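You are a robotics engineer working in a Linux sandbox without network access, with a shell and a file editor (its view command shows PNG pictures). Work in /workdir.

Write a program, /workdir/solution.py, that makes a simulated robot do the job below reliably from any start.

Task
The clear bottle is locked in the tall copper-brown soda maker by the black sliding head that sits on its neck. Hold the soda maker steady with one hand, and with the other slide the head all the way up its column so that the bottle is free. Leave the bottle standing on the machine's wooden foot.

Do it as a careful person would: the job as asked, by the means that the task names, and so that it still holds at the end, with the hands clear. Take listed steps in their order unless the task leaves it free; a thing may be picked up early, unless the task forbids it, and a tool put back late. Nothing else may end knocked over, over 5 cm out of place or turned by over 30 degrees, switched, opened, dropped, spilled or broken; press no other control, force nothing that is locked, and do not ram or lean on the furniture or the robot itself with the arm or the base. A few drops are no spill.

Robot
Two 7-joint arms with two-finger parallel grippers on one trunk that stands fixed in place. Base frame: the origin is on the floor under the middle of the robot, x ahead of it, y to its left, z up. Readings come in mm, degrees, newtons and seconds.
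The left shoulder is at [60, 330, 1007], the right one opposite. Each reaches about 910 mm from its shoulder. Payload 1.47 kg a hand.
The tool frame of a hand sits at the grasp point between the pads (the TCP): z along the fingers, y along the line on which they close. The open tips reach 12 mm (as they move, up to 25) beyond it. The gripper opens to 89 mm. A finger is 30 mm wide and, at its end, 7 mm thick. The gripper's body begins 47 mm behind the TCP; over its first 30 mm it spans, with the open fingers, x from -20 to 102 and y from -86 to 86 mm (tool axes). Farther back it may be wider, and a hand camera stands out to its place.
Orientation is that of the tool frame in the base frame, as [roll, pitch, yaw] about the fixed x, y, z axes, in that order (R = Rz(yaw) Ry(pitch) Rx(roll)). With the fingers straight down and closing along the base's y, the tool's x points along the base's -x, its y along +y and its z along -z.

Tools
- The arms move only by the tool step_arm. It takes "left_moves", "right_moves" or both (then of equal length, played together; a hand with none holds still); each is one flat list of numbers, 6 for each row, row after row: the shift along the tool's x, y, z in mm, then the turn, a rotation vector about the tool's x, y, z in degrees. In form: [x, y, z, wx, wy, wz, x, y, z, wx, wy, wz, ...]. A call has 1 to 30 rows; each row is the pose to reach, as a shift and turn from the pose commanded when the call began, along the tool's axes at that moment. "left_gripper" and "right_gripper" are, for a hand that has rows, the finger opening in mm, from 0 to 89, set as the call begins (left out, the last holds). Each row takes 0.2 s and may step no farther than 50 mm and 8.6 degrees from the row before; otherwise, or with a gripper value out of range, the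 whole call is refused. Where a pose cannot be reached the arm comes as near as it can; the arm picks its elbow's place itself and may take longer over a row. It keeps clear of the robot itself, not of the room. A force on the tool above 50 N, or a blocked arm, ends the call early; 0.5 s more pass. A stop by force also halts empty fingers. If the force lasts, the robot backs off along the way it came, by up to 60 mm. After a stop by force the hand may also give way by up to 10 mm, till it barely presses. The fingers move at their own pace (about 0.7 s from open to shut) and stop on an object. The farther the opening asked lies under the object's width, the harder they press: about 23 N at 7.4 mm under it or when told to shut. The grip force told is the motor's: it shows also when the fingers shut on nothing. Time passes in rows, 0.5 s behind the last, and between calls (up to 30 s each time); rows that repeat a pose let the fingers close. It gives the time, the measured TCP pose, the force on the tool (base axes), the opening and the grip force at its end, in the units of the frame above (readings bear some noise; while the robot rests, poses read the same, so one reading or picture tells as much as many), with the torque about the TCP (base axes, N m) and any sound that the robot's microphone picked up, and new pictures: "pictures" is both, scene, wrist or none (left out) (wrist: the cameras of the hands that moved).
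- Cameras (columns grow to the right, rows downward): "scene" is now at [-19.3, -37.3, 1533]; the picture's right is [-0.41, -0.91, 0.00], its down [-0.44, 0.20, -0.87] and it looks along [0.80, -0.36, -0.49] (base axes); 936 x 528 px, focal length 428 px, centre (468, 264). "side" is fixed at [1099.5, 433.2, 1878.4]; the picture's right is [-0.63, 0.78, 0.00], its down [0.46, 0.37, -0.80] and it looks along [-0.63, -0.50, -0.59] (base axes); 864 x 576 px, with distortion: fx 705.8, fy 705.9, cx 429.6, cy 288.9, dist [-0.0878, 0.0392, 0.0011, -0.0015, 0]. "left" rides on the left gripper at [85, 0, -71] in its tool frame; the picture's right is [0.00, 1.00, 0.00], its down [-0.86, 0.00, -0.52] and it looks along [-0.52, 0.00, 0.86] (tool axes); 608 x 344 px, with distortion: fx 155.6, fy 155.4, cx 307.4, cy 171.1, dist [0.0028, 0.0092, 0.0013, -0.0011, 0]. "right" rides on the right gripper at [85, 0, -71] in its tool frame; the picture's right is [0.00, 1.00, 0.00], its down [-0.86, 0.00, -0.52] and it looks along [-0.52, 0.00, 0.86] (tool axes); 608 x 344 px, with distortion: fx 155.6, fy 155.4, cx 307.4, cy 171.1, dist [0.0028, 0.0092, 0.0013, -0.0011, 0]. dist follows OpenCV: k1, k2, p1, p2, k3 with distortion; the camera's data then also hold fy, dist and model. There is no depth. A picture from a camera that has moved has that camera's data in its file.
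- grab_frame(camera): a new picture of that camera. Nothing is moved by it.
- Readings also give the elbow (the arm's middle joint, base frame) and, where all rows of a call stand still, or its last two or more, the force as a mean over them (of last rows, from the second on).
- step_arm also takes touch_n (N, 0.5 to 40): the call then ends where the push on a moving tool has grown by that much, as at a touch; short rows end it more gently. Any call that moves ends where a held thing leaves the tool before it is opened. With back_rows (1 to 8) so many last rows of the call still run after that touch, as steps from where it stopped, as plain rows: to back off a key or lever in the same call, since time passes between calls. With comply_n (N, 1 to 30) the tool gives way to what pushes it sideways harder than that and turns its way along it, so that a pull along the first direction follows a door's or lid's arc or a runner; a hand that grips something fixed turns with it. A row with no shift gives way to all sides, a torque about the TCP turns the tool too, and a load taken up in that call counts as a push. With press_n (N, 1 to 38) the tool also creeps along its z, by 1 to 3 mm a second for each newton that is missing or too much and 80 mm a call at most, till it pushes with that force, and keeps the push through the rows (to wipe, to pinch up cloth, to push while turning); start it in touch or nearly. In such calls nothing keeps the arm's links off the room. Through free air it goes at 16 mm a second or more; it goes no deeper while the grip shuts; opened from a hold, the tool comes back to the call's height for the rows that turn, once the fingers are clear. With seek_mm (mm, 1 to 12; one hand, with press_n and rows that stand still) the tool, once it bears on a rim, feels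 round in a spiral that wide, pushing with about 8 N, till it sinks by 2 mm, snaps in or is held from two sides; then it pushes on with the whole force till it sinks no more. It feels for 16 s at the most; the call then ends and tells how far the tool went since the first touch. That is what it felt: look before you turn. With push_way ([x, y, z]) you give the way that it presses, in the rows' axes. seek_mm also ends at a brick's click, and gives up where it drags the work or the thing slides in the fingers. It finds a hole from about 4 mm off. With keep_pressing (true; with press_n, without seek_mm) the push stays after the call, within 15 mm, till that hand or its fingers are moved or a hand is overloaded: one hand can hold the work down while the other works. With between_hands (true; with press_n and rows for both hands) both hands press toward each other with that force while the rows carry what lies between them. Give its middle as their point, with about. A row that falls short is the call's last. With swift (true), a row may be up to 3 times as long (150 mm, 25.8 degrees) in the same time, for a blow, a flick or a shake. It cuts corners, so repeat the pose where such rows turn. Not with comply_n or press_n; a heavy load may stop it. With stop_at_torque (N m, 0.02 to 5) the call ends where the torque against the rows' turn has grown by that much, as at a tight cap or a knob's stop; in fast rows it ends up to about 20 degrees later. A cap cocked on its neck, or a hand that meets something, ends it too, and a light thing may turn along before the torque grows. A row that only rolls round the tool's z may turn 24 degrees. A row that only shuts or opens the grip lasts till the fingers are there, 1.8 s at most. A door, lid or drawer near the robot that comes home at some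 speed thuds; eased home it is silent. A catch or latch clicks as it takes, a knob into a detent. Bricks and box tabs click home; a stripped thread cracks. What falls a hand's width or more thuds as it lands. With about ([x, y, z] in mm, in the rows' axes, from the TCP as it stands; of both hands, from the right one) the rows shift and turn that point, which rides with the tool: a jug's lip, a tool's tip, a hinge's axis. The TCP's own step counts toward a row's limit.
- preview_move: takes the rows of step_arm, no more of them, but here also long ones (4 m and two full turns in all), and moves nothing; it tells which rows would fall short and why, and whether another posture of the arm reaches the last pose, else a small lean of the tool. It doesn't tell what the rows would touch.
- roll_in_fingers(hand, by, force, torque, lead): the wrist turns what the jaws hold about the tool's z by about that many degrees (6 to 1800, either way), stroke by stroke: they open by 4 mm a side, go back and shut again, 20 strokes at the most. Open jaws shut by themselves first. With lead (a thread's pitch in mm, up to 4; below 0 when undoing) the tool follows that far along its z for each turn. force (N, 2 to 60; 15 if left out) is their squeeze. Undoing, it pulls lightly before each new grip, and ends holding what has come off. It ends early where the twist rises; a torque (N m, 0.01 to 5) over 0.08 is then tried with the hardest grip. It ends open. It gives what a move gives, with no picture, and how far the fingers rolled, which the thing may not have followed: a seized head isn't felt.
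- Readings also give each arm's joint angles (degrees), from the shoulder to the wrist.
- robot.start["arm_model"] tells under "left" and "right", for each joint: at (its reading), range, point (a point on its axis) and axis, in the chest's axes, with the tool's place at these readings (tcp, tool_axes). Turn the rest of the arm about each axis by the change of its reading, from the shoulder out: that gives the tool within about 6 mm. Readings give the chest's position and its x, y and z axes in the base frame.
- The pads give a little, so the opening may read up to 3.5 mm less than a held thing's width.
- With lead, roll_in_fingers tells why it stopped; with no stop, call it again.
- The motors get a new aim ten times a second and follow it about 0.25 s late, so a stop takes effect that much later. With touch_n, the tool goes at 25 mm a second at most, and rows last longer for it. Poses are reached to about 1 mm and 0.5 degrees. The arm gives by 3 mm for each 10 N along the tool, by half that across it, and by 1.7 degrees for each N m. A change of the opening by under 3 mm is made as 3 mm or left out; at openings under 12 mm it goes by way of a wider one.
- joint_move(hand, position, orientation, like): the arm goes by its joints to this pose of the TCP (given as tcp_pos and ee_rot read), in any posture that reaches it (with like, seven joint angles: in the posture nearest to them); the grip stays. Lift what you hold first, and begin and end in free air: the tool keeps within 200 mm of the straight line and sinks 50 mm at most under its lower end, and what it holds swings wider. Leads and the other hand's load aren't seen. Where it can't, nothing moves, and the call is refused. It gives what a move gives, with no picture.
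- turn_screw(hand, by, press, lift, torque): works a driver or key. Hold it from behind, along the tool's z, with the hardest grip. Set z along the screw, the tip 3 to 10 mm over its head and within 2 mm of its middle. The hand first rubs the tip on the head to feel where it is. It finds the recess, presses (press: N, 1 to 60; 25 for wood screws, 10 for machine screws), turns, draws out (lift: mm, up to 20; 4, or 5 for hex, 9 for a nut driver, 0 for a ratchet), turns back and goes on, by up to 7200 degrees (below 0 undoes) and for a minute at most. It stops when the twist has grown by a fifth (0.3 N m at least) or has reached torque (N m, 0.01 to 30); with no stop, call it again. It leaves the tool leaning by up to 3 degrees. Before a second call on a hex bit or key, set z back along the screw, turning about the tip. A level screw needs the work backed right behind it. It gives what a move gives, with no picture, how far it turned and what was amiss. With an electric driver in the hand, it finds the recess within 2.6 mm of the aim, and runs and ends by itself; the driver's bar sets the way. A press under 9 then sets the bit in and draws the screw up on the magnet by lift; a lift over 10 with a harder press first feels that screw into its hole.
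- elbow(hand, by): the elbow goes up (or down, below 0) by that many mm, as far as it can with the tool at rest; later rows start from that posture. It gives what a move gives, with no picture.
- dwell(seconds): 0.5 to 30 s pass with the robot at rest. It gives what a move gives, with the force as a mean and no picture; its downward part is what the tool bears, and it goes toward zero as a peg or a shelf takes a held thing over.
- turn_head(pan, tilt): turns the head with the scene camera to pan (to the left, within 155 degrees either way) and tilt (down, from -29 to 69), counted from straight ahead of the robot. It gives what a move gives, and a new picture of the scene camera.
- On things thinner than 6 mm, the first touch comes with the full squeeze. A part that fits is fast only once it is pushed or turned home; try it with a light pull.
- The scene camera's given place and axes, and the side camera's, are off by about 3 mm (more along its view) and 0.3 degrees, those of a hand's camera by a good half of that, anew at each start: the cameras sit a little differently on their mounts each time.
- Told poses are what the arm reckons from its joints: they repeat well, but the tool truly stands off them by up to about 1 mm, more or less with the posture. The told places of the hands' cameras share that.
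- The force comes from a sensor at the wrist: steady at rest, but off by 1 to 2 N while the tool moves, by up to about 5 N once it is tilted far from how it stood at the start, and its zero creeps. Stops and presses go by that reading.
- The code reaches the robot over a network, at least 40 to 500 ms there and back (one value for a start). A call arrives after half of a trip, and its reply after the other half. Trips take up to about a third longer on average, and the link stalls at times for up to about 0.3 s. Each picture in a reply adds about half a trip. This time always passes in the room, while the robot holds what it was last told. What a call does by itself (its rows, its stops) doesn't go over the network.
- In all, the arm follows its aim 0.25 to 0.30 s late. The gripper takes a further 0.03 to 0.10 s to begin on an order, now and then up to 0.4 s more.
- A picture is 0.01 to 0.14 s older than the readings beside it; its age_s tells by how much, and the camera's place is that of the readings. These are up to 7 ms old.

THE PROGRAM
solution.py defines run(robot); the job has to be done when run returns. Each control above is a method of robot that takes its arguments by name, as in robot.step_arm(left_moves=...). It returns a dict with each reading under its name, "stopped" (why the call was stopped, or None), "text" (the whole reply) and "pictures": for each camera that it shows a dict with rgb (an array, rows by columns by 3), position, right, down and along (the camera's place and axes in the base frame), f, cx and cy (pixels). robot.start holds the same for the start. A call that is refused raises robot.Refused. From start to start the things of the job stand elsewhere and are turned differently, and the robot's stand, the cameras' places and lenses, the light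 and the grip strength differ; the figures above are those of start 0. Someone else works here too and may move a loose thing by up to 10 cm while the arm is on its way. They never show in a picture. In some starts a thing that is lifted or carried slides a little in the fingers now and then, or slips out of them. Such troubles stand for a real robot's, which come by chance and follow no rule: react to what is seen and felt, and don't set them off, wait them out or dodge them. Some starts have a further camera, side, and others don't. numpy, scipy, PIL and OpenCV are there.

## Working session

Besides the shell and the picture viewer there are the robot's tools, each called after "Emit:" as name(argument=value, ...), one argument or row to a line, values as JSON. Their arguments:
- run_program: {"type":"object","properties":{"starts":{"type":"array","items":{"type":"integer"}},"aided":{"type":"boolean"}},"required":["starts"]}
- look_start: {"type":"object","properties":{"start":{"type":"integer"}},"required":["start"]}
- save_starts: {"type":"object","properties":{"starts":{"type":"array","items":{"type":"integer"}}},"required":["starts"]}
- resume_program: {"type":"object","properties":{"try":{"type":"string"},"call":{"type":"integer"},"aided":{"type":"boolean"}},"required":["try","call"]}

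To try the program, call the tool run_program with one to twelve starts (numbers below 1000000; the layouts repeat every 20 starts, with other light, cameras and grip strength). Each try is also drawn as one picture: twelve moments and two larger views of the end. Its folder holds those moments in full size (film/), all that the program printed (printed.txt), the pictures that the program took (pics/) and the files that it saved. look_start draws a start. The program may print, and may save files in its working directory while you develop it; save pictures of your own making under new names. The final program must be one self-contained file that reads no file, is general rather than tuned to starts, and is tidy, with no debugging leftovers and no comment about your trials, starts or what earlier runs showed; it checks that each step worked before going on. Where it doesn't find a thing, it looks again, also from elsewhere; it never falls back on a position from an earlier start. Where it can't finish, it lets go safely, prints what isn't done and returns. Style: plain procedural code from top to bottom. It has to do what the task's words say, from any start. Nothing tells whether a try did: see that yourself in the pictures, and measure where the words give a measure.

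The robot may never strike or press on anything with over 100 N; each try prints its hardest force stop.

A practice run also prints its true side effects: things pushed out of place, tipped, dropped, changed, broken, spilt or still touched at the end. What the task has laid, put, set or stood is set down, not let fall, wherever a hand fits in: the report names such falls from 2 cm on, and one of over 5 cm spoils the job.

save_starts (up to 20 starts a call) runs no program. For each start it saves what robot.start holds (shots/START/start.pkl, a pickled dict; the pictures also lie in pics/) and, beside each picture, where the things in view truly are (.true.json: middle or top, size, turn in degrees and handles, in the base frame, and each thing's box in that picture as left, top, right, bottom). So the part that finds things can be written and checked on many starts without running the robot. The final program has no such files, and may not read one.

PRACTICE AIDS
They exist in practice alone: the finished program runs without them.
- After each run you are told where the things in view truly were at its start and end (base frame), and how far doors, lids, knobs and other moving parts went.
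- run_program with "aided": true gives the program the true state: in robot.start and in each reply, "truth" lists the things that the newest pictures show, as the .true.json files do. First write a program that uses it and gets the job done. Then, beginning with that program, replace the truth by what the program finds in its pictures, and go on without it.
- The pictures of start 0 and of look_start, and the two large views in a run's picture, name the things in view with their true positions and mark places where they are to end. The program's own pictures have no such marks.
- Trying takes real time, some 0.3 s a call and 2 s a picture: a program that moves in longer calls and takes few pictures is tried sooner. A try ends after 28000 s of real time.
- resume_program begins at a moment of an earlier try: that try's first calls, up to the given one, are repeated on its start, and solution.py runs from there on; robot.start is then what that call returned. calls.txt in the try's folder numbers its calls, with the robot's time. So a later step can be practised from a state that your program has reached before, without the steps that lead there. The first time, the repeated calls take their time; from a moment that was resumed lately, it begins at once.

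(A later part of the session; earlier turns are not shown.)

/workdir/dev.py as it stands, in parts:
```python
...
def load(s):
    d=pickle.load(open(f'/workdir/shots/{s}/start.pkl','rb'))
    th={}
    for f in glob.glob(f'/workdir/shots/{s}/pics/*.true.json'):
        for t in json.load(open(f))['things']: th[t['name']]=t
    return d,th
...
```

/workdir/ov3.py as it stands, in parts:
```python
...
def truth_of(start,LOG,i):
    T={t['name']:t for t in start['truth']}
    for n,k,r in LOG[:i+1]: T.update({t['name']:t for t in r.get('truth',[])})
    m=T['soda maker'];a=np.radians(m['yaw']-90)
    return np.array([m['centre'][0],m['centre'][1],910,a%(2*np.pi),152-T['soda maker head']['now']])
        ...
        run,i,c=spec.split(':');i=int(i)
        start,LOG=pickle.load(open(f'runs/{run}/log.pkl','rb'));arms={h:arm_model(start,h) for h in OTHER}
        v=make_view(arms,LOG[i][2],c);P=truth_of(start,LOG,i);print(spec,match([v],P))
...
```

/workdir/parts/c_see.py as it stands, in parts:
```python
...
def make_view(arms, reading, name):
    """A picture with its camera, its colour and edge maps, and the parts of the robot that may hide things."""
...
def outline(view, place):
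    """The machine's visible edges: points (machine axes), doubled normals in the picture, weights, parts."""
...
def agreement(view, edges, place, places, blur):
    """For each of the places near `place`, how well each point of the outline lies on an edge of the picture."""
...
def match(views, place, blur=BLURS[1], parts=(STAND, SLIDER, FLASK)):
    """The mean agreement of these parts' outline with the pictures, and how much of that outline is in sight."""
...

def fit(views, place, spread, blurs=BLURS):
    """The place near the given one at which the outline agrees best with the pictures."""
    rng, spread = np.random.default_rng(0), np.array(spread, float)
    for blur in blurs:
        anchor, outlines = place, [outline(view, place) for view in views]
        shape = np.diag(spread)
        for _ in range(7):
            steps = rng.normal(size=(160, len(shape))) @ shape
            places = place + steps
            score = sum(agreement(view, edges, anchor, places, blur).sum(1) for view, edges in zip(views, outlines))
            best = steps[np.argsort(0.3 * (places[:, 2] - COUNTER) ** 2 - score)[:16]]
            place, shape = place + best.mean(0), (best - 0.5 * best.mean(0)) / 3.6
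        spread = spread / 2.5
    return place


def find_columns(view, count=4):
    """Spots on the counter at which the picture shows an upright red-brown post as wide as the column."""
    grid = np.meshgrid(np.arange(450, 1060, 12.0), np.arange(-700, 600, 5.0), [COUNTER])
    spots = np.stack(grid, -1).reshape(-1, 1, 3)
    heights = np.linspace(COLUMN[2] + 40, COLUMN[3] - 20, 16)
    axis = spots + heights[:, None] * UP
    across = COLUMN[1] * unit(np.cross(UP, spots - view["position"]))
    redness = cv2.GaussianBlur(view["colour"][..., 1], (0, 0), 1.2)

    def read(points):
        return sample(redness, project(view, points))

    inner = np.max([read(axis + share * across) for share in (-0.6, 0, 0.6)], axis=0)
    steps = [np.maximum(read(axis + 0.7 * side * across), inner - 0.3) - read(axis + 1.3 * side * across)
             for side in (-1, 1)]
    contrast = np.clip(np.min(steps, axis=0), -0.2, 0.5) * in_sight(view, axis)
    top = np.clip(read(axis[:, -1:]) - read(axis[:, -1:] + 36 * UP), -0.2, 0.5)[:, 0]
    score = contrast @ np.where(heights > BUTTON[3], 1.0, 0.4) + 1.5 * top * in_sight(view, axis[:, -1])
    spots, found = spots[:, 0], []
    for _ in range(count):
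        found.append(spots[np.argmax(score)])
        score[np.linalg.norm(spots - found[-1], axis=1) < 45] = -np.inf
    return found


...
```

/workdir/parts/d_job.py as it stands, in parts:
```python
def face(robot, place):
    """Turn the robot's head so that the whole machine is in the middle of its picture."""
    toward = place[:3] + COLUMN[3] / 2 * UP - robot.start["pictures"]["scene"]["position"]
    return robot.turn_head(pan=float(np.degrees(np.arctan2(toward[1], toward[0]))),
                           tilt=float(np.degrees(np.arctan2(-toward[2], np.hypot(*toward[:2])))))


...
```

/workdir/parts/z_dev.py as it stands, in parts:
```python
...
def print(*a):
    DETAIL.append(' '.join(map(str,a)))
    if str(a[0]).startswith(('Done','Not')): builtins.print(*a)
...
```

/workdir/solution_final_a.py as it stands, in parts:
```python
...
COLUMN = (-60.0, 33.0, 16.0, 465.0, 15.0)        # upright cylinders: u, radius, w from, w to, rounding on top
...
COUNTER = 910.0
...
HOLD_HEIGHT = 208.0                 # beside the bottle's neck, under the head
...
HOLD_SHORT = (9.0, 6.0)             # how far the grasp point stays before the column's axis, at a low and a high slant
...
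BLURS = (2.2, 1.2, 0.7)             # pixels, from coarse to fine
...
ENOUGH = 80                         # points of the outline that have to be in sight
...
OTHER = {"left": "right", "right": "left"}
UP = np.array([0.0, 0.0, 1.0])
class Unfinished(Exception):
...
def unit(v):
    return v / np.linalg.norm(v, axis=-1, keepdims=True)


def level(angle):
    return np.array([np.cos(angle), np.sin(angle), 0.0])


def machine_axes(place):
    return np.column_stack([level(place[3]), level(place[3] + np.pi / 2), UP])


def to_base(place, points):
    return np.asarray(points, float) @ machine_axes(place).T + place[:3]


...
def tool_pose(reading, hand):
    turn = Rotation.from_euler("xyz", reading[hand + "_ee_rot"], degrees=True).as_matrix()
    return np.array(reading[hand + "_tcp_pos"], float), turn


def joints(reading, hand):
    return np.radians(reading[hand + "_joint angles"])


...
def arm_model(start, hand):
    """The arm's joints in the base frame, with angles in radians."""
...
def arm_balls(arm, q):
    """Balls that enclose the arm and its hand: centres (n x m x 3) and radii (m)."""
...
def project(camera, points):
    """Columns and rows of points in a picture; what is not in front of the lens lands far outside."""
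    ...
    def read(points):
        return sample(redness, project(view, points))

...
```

```bash
cd /workdir && cut -c1-260 runs/021_start101/detail.txt
```

```text
SEARCH [ 1.4 -4.9 -0.3 -1.   0. ] 0.51/306
look right [ 2.7 -4.6 -0.  -1.2  0. ] 0.52/307 0.00/0
  t15 r[606.2, -370.9, 1248.0] F[0, 0, 1] M[-0.0, 0.1, 0.1] w89 [739, -113, 1144] 0 152.0  
look right [-0.4 -4.2 -2.3 -0.9  0. ] 0.52/306 0.49/315
  t20 r[752.3, -255.6, 1148.0] F[2, 0, 0] M[-0.0, 0.0, 0.2] w89 [739, -113, 1144] 0 152.0  
look right [ 0.9 -4.1 -1.3 -0.6  0. ] 0.52/307 0.51/200
travel right cost 2.9 slant 82 None 140.0 arrived True dev 7 
  t23 r[778.4, -180.2, 1130.8] F[2, 0, 0] M[-0.0, 0.0, 0.2] w89 [739, -113, 1144] 0 152.0  
look right [ 2.6 -4.  -0.4 -1.2  0. ] 0.52/307 0.41/144
close [ 2.4 -0.2 -0.2 -1.3  0. ]
  t28 r[794.1, -129.5, 1119.6] F[2, 0, 0] M[0.0, 0.0, 0.2] w89 [739, -113, 1144] 0 152.0  
  t30 r[795.2, -130.7, 1119.9] F[1, -3, 0] M[0.1, 0.3, 0.2] w67 [738, -113, 1144] 0 152.0  
  t37 l[300.5, 495.7, 1401.4] F[0, 2, 0] M[-0.2, -0.0, -0.2] w28 [737, -114, 1144] 0 152.0  
  t42 l[376.8, 290.1, 1555.2] F[0, 2, 1] M[-0.1, 0.1, -0.2] w28 [737, -115, 1144] 0 152.0  
look left [ 2.9 -5.9 -0.1 -0.2  0. ] 0.51/298 0.00/0
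  t48 l[525.5, -98.8, 1234.5] F[-2, 3, 0] M[0.0, 0.1, -0.5] w28 [736, -117, 1144] 0 152.0  
  t49 l[526.9, -130.3, 1168.4] F[-1, 3, 0] M[0.0, 0.1, -0.4] w28 [736, -117, 1144] 0 152.0  
look left [-13.1  -5.5  -1.7  -1.1   0. ] 0.43/259 0.46/295
travel left cost 3.4 slant 24 -1 110.0 arrived True dev 7 str 30
  t52 l[613.0, -120.6, 1167.2] F[-2, 3, 0] M[0.0, 0.1, -0.5] w28 [736, -117, 1144] 0 152.0  
look left [-6.3 -3.3 -2.4 -1.7  0. ] 0.43/203 0.49/237
close [ 0.8  1.7 -2.7 -1.3  0. ]
  t55 l[612.8, -120.3, 1167.1] F[-2, 3, 0] M[0.0, 0.1, -0.5] w60 [736, -117, 1144] 0 152.0  
  t57 l[507.1, -152.6, 1167.2] F[-1, 3, 0] M[0.0, 0.1, -0.4] w60 [736, -117, 1144] 0 152.0  
look left [-8.7 -3.4 -3.7 -1.4  0. ] 0.45/278 0.49/295
rise -0.6 [-9.  -3.6 -3.7 -1.6 -0.6] 0.46/278 0.48/297 bottle ['0.29/34', '0.42/39']
  t67 l[409.9, -136.4, 1488.1] F[-2, 3, 0] M[-0.0, 0.0, -0.3] w28 [736, -118, 1144] 0 152.0  
  t68 l[394.5, -122.1, 1515.2] F[-2, 3, 0] M[0.0, 0.1, -0.3] w28 [736, -118, 1144] 0 152.0  
SEARCH [ 1.4 -0.6 -1.2 -3.6 -0.6] 0.28/256 0.43/97
SEARCH [ 1.4 -2.1 -0.4 -2.3 -0.6] 0.23/256 0.41/97 0.36/29
SEARCH [-3.4 -5.9 -1.7 -0.7 -0.6] 0.45/261 0.33/99 0.21/42
look left [-3.5 -6.8 -1.7 -1.7 -0.6] 0.27/258 0.35/99
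  t108 l[535.1, -118.2, 1164.3] F[-2, 3, 0] M[0.0, 0.1, -0.5] w28 [735, -121, 1144] 0 152.0  
look left [-13.2  -3.4  -1.8  -1.5  -0.6] 0.43/231 0.43/299
travel left cost 2.0 slant 12 -1 110.0 arrived True dev 3 str 28
  t112 l[612.4, -117.3, 1165.1] F[-2, 3, 0] M[0.0, 0.1, -0.4] w28 [735, -121, 1144] 0 152.0  
look left [-14.8  -6.7  -1.1  -3.3  -0.6] 0.43/191 0.44/238
close [-14.8  -6.7  -1.1  -3.3  -0.6]
  t116 l[636.5, -108.4, 1167.5] F[-2, 3, 0] M[0.0, 0.1, -0.4] w28 [735, -121, 1144] 0 152.0 stopped in row 10 (left hand): the force on the tool changed by as much as was asked; the  
  t117 l[636.7, -108.3, 1167.3] F[-2, 3, 0] M[0.0, 0.1, -0.5] w60 [735, -121, 1144] 0 152.0  
  t120 l[526.5, -117.0, 1166.5] F[-2, 3, 0] M[0.0, 0.1, -0.4] w60 [735, -121, 1144] 0 152.0  
look left [-4.9 -0.9 -1.8 -1.3 -0.6] 0.38/234 0.53/299
rise -1.4 [-5.7 -1.1 -1.8 -1.4 -1.4] 0.38/234 0.52/298 bottle ['0.11/14', '0.45/39']
  t129 l[403.9, -61.7, 1378.3] F[-2, 2, 0] M[0.2, 0.2, -0.2] w28 [735, -122, 1144] 0 152.0  
  t130 l[436.9, -56.6, 1347.7] F[-2, 2, 0] M[0.2, 0.2, -0.3] w28 [734, -122, 1144] 0 152.0  
SEARCH [-153.4   -6.1   -0.7 -176.2   -1.4] 0.36/90 0.00/0
look left [-153.4   -6.1   -0.7 -176.2   -1.4] 0.36/90 0.00/0
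travel left cost 1.1 slant 12 -1 110.0 arrived False dev 234 str 30
  t140 r[793.9, -129.0, 1120.0] F[2, 0, 0] M[0.1, 0.0, 0.2] w89 [734, -122, 1144] 0 152.0  
  t143 r[754.1, -249.0, 1146.8] F[2, 0, 0] M[0.0, 0.0, 0.2] w89 [734, -122, 1144] 0 152.0  
Not done: the other hand did not get hold of the head's tab
```

```bash
cd /workdir && cat closetest.py; ls -d runs/*/log.pkl | wc -l; cat > gripplane.py <<'E'
import sys,glob,pickle
exec(open('ov3.py').read().split("if __name__")[0])
np.set_printoptions(precision=1,suppress=True,linewidth=200)
for f in sorted(glob.glob('runs/01[6-9]*/log.pkl')+glob.glob('runs/02*/log.pkl')):
    start,LOG=pickle.load(open(f,'rb'))
    if 'truth' not in start: continue
    out=[]
    for i,(n,k,r) in enumerate(LOG):
        for h in OTHER:
            if r['pictures'] and OTHER[h] in r['pictures'] and 58<r[h+'_gripper_width']<75 and r[h+'_finger_force']>8:
                P=truth_of(start,LOG,i);p,t=tool_pose(r,h)
                out.append(((to_base(P,(COLUMN[0],0,HOLD_HEIGHT))-p)@t)[1:].round(1).tolist())
    print(f.split('/')[1],out)
E
python gripplane.py
```

```text
import pickle,sys,glob
src=open('parts/a_head.py').read()+open('parts/b_arm.py').read()+open('parts/c_see.py').read().replace('0.3 * (places[:, 2]','PRIOR * (places[:, 2]')+open('parts/d_job.py').read()
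exec(src)
np.set_printoptions(linewidth=220,suppress=True,precision=1)
E_={}
for run in sorted(glob.glob('runs/01[0-9]_*/log.pkl')+glob.glob('runs/02[0-9]_*/log.pkl')):
    start,LOG=pickle.load(open(run,'rb'));arms={h:arm_model(start,h) for h in OTHER}
    sh=[(i,h) for i,(n,k,r) in enumerate(LOG) for h in OTHER if k.get(h+'_gripper')==0][:2]
    for kind,(i,h) in zip(('hold','tab'),sh):
        r=LOG[i-2][2];T={t['name']:t for t in r['truth']};m=T['soda maker']
        true=np.array([m['centre'][0],m['centre'][1],910,np.radians(m['yaw']-90),0]);views=[make_view(arms,r,n) for n in('scene',h)]
        out=[]
        for PRIOR in (0.3,1.5,6):
            p=fit(views,true+[3,-3,0,0.02,0],(7,7,3,0.05,0));p=fit(views[1:],p,(3,3,2,0.02,0),BLURS[1:])
            pt=(COLUMN[0],0,208) if kind=='hold' else (74,0,258)
            e=(to_base(p,pt)-to_base(true,pt))@machine_axes(true);out.append(e);E_.setdefault((kind,PRIOR),[]).append(e)
for k,v in E_.items(): v=np.array(v);print(k,len(v),'mean',v.mean(0),'sd',v.std(0),'min',v.min(0),'max',v.max(0))
37
016_start12 [[-0.7, 1.4], [-0.8, 1.6], [-0.0, 1.0], [-0.5, -2.0]]
016_start27 [[0.3, 5.3], [0.1, 5.3], [0.1, 5.2], [0.1, 5.2], [0.1, -2.4]]
016_start57 [[-0.0, 9.0], [0.1, 8.1], [0.4, 7.1], [-0.1, 4.2]]
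016_start7 [[2.0, 5.7], [1.4, 5.8], [1.5, 5.8], [1.2, 0.4]]
017_start1 [[0.9, 4.5], [0.8, 4.5], [0.8, 4.5], [0.1, -0.2]]
017_start2 [[0.4, 7.8], [0.3, 5.8], [0.3, 5.9], [-0.3, -0.2]]
017_start3 [[0.3, 8.3], [0.2, 8.1], [0.3, 8.0], [0.2, 5.1]]
017_start4 [[-1.5, 7.6], [-1.5, 8.5], [-1.6, 8.6], [-1.0, 3.0]]
017_start5 [[0.8, 7.7], [0.6, 7.4], [-0.2, 8.0], [1.3, 6.2]]
017_start6 [[0.7, 6.4], [0.2, 5.0], [0.6, 5.2], [0.6, -3.4]]
017_start8 [[-0.6, 5.2], [-0.5, 4.2], [-0.6, 4.3], [0.2, 1.1]]
018_start69 [[-0.7, 9.2], [-0.6, 9.1], [-0.3, 8.1], [-0.6, 0.3]]
018_start70 [[-0.1, 6.8], [-0.3, 6.4], [-0.5, 5.1], [0.7, -3.8]]
018_start73 [[1.0, 9.7], [0.1, 9.7], [0.1, 9.8], [0.4, 1.9]]
018_start75 [[-1.6, 3.0], [-1.7, 4.6], [-1.1, 4.1], [-1.4, -2.0]]
018_start76 [[-0.1, 4.2], [0.6, 4.9], [0.6, 5.3], [0.0, -3.3]]
018_start78 [[0.3, 3.0], [1.1, 3.8], [0.3, 3.5], [0.8, -2.5]]
018_start79 [[-0.7, 3.3], [-0.5, 3.4], [-0.2, 2.3], [-0.2, -1.0]]
019_start60 [[0.6, 7.0], [1.0, 7.1], [0.6, 5.8], [1.2, 4.5], [1.0, 2.0], [0.3, 1.7], [0.9, 1.0], [0.3, 0.8], [0.4, 1.2], [1.1, -2.4]]
019_start71 [[-0.8, 5.1], [-0.6, 6.1], [-1.0, 5.2], [-0.8, 3.9], [-0.8, 3.5], [-1.2, 2.3], [-1.2, 2.4], [-1.1, 0.5]]
019_start77 [[0.7, 10.1], [-0.3, 10.3], [-0.3, 10.4], [0.4, 5.4], [-0.1, 3.7], [-0.2, 3.7], [-0.2, 3.4], [-0.1, -2.1]]
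021_start101 [[-0.2, 8.7], [-0.3, 6.6], [-0.6, 7.4], [-0.6, 7.2], [-0.3, 6.5], [-0.8, 5.2], [-0.6, 4.3], [-0.3, 4.3], [-0.3, 4.3], [-0.5, 4.4], [-0.9, 3.0]]
```

```bash
cd /workdir && cp -r parts parts_v2 && python - <<'E'
p='parts/c_see.py'
s=open(p).read()
old=s[s.index('def fit(views'):s.index('def find_columns')]
new='''def unlikeliness(places, grip):
    """How far the places lie off the counter, and off the grip if the pose of a hand that holds the column is given."""
    cost = 0.3 * (places[:, 2] - COUNTER) ** 2
    if grip:
        column = np.array([to_base(place, (COLUMN[0], 0, HOLD_HEIGHT)) for place in places])
        _, across, deep = ((column - grip[0]) @ grip[1]).T
        cost += 2 * across ** 2 + 0.05 * (deep - HOLD_SHORT[1]) ** 2
    return cost


def fit(views, place, spread, blurs=BLURS, grip=None):
    """The place near the given one at which the outline agrees best with the pictures."""
    rng, spread = np.random.default_rng(0), np.array(spread, float)
    for blur in blurs:
        anchor, outlines = place, [outline(view, place) for view in views]
        shape = np.diag(spread)
        for _ in range(7):
            steps = rng.normal(size=(160, len(shape))) @ shape
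            places = place + steps
            score = sum(agreement(view, edges, anchor, places, blur).sum(1) for view, edges in zip(views, outlines))
            best = steps[np.argsort(unlikeliness(places, grip) - score)[:16]]
            place, shape = place + best.mean(0), (best - 0.5 * best.mean(0)) / 3.6
        spread = spread / 2.5
    return place


'''
s=s.replace(old,new)
open(p,'w').write(s)
E
cat > heldtest.py <<'E'
import sys,glob,pickle
exec(open('ov3.py').read().split("if __name__")[0])
np.set_printoptions(precision=1,suppress=True,linewidth=200)
rng=np.random.default_rng(1);E={}
for f in sorted(glob.glob('runs/01[6-9]*/log.pkl')+glob.glob('runs/02*/log.pkl')):
    start,LOG=pickle.load(open(f,'rb'))
    if 'truth' not in start: continue
    arms={h:arm_model(start,h) for h in OTHER}
    for i,(n,k,r) in enumerate(LOG):
        for h in OTHER:
            if r['pictures'] and OTHER[h] in r['pictures'] and 58<r[h+'_gripper_width']<75 and r[h+'_finger_force']>8:
                P=truth_of(start,LOG,i);views=[make_view(arms,r,c) for c in('scene',OTHER[h])];grip=tool_pose(r,h)
                d=np.linalg.norm(tool_pose(r,OTHER[h])[0]-to_base(P,(74,0,258+P[4])))
                kind='near' if d<75 else 'standoff' if d<150 else 'far'
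                if P[4]>100: kind='top'
                a=rng.normal()*0.06;P0=P.copy();P0[3]+=a;P0[:3]=to_base(P,(COLUMN[0],0,0))-COLUMN[0]*level(P0[3])+np.r_[rng.normal(size=2)*4,0]
                line=[]
                for name,vs in(('hand',views[1:]),('both',views)):
                    if match(vs,P0)[1]<ENOUGH: continue
                    p=fit(vs,P0,(6,6,2,0.05,0),grip=grip)
                    e=(to_base(p,(74,0,258))-to_base(P,(74,0,258)))@machine_axes(P);m=match(vs,p)
                    E.setdefault((kind,name),[]).append(np.r_[e,np.degrees(p[3]-P[3]),m[0]*100])
                    if np.abs(e).max()>7: print(f.split('/')[1],i,kind,name,e,'%.2f/%d'%m)
for k,v in sorted(E.items()): v=np.array(v);print(k,len(v),'mean',v.mean(0),'sd',v.std(0),'min',v.min(0),'max',v.max(0))
E
time python heldtest.py
```

```text
016_start12 13 far both [2.4 7.4 1. ] 0.45/488
016_start12 17 near both [ 2.3  9.2 -0.4] 0.40/553
016_start12 39 top both [ 1.8  9.  -0.9] 0.36/582
016_start27 45 top hand [ -2.1 -22.   -2.1] 0.33/246
021_start101 39 far both [ -2.9 -19.6   0.3] 0.23/121
('far', 'both') 34 mean [-0.  -0.9 -1.2 -0.8 46.6] sd [1.5 4.9 1.6 1.5 7. ] min [ -2.9 -19.6  -5.8  -6.4  22.7] max [ 3.1  7.4  2.9  2.3 56.5]
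('far', 'hand') 20 mean [-0.1  0.4 -0.2 -0.1 47. ] sd [0.7 2.7 1.2 1.1 5.7] min [-1.4 -3.3 -2.8 -1.8 34. ] max [ 1.5  5.9  2.3  2.2 57.8]
('near', 'both') 25 mean [-0.1  0.5 -1.1 -0.  46.6] sd [1.5 3.  1.4 1.2 3.9] min [-3.  -6.3 -3.4 -3.4 39.8] max [ 2.7  9.2  2.6  3.4 55.6]
('near', 'hand') 25 mean [ 0.1 -0.2 -0.8  0.  50.5] sd [0.8 2.3 1.8 0.9 4. ] min [-1.6 -6.  -3.2 -1.6 39.4] max [ 1.3  4.7  3.3  1.5 57.2]
('standoff', 'both') 30 mean [ 0.2  0.4 -1.  -0.4 46.3] sd [1.6 2.3 1.5 1.  4.5] min [-3.6 -5.  -3.8 -3.2 38.1] max [ 3.4  5.   3.   1.3 53. ]
('standoff', 'hand') 30 mean [ 0.1 -0.2 -0.8 -0.1 47.9] sd [1.  1.9 1.6 0.7 3.8] min [-1.7 -4.  -3.2 -1.7 40.9] max [ 2.   2.9  2.8  1.4 54. ]
('top', 'both') 21 mean [-0.1  0.4 -0.5  0.3 44.9] sd [1.5 2.6 1.6 1.  4.5] min [-3.4 -3.2 -3.4 -1.2 36.3] max [ 2.8  9.   2.8  3.6 53.1]
('top', 'hand') 21 mean [-0.1 -1.6 -0.4 -0.4 45.1] sd [0.9 4.9 1.8 2.2 5.2] min [ -2.1 -22.   -4.   -9.9  33.1] max [ 1.5  3.9  3.3  1.  52.8]
real	1m14.973s
user	1m13.680s
sys	0m1.333s
```

```bash
cd /workdir && python - <<'E'
import pickle
start,LOG=pickle.load(open('runs/021_start101/log.pkl','rb'))
for i,(n,k,r) in enumerate(LOG):
    if r['pictures']: print(i,n,round(r['clock']),list(r['pictures']))
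E
python ov3.py 021_start101:20:scene 021_start101:38:scene 021_start101:39:scene 021_start101:14:scene 2>&1 | tail -5
```

```text
0 turn_head 4 ['scene']
1 step_arm 5 ['scene', 'right']
3 step_arm 16 ['scene', 'right']
5 step_arm 21 ['scene', 'right']
7 step_arm 24 ['scene', 'right']
12 step_arm 42 ['scene', 'left']
15 step_arm 50 ['scene', 'left']
17 step_arm 53 ['scene', 'left']
20 step_arm 58 ['scene', 'left']
23 step_arm 69 ['scene', 'left']
24 turn_head 77 ['scene']
25 step_arm 78 ['scene', 'right', 'left']
26 turn_head 90 ['scene']
27 step_arm 91 ['scene', 'right', 'left']
28 turn_head 104 ['scene']
30 step_arm 109 ['scene', 'left']
32 step_arm 112 ['scene', 'left']
36 step_arm 120 ['scene', 'left']
39 step_arm 131 ['scene', 'left']
Traceback (most recent call last):
  File "/workdir/ov3.py", line 19, in <module>
    v=make_view(arms,LOG[i][2],c);P=truth_of(start,LOG,i);print(spec,match([v],P))
  File "<string>", line 400, in make_view
KeyError: 'scene'
```

```bash
cd /workdir && python ov3.py 021_start101:20:scene 021_start101:23:scene 021_start101:39:scene 021_start101:25:scene 2>&1 | tail -5
```

```text
021_start101:20:scene (np.float64(0.31261676773002484), np.float64(285.16793311255367))
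021_start101:23:scene (np.float64(0.17638278508455868), np.float64(259.72285465547793))
021_start101:39:scene (np.float64(0.19838290396035865), np.float64(101.9585185195881))
021_start101:25:scene (np.float64(0.16541004092973738), np.float64(255.23166026706946))
```

View /workdir/pics/ov.png

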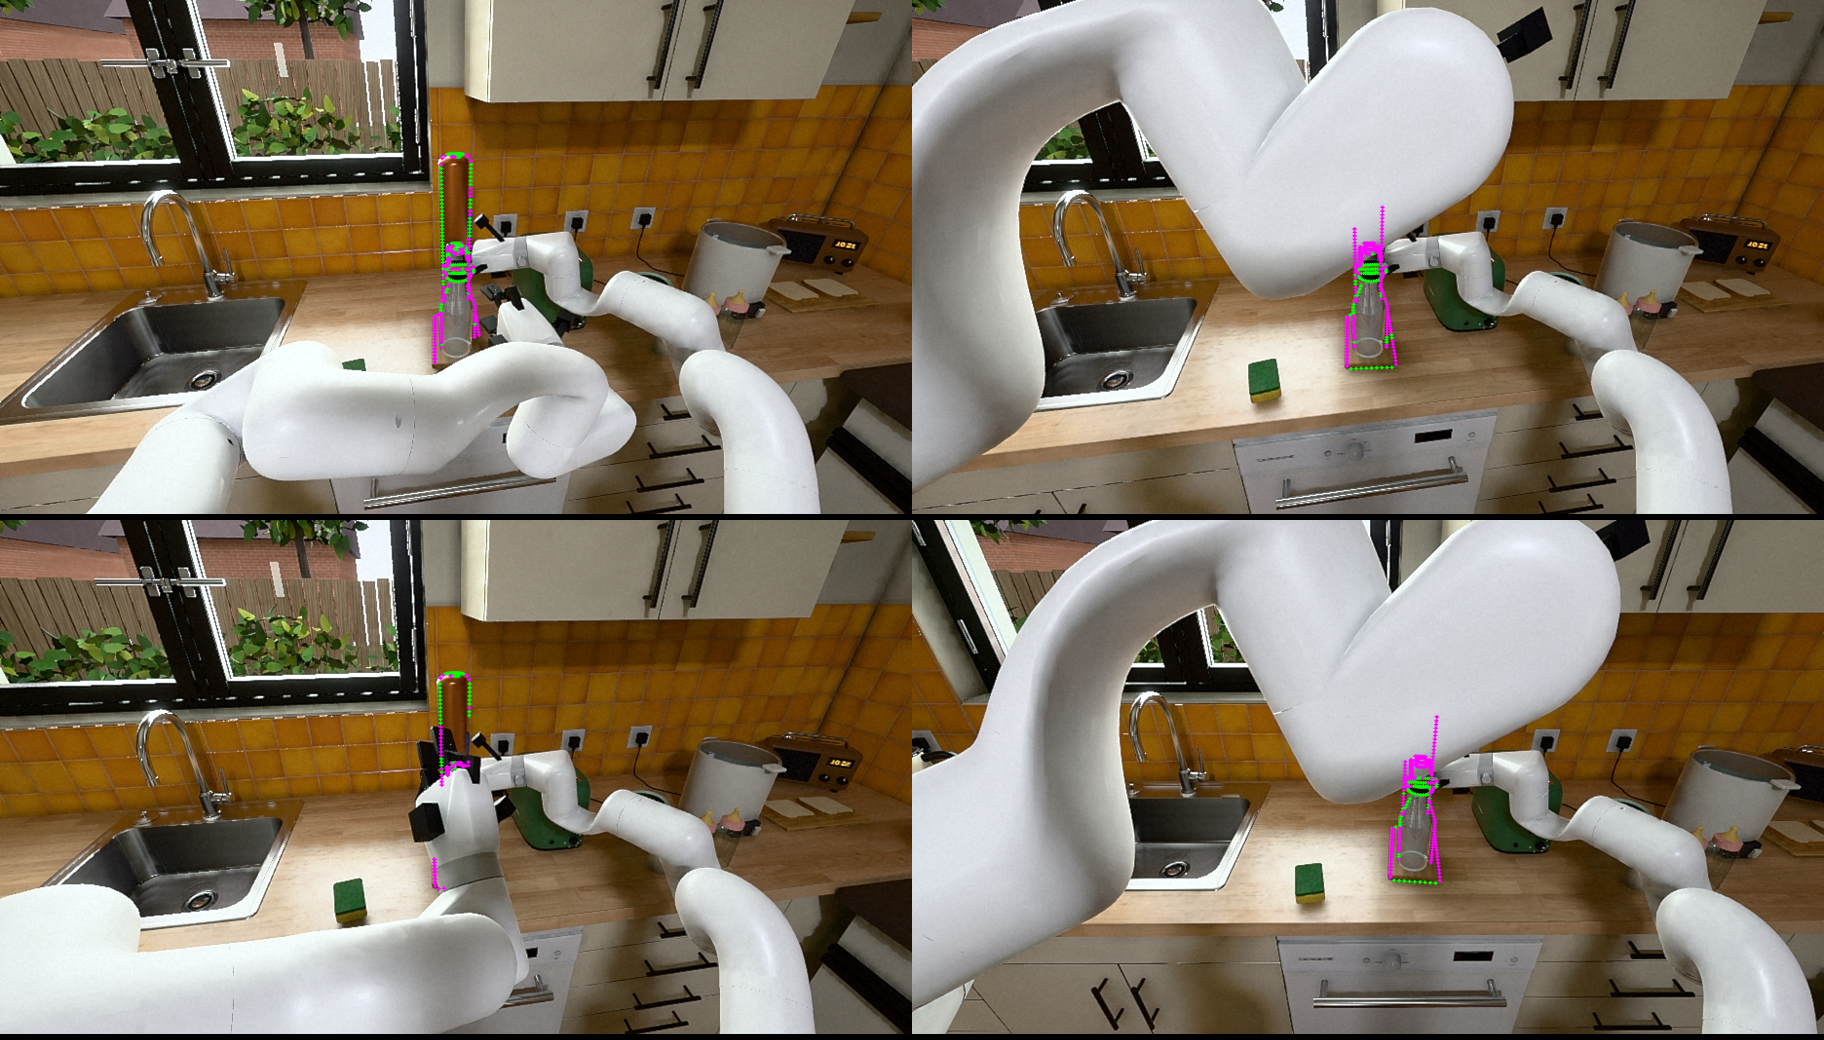

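```bash
cd /workdir && cat > ballov2.py <<'E'
import sys
exec(open('ov3.py').read().split("if __name__")[0])
ims=[]
for spec in sys.argv[1:]:
    run,i,c=spec.split(':');i=int(i)
    start,LOG=pickle.load(open(f'runs/{run}/log.pkl','rb'));arms={h:arm_model(start,h) for h in OTHER}
    r=LOG[i][2];v=make_view(arms,r,c);im=v['rgb'].copy()
    for h in OTHER:
        C,R=arm_balls(arms[h],joints(r,h)[None])
        for j,(cc,rr) in enumerate(zip(C[0],R)):
            d=cc-v['position'];n=unit(d);a=unit(np.cross(n,UP));b=np.cross(n,a);t=np.linspace(0,6.283,40)[:,None]
            D=np.linalg.norm(d)
            if D<rr+10: continue
            pts=project(v,cc+rr/np.sqrt(1-(rr/D)**2)*(np.cos(t)*a+np.sin(t)*b))
            if pts.min()<-5000: continue
            cv2.polylines(im,[pts.round().astype(np.int32)],True,(255,0,0),1,cv2.LINE_AA);cv2.putText(im,str(j),tuple(project(v,cc).round().astype(int)),0,0.4,(0,0,255),1)
    ims.append(im)
cv2.imwrite('pics/ov.png',np.vstack([np.hstack(ims[i:i+2]) for i in range(0,len(ims),2)])[...,::-1])
E
python ballov2.py 021_start101:20:scene 021_start101:23:scene 021_start101:39:scene 021_start101:12:scene
```

```text
(no output)
```

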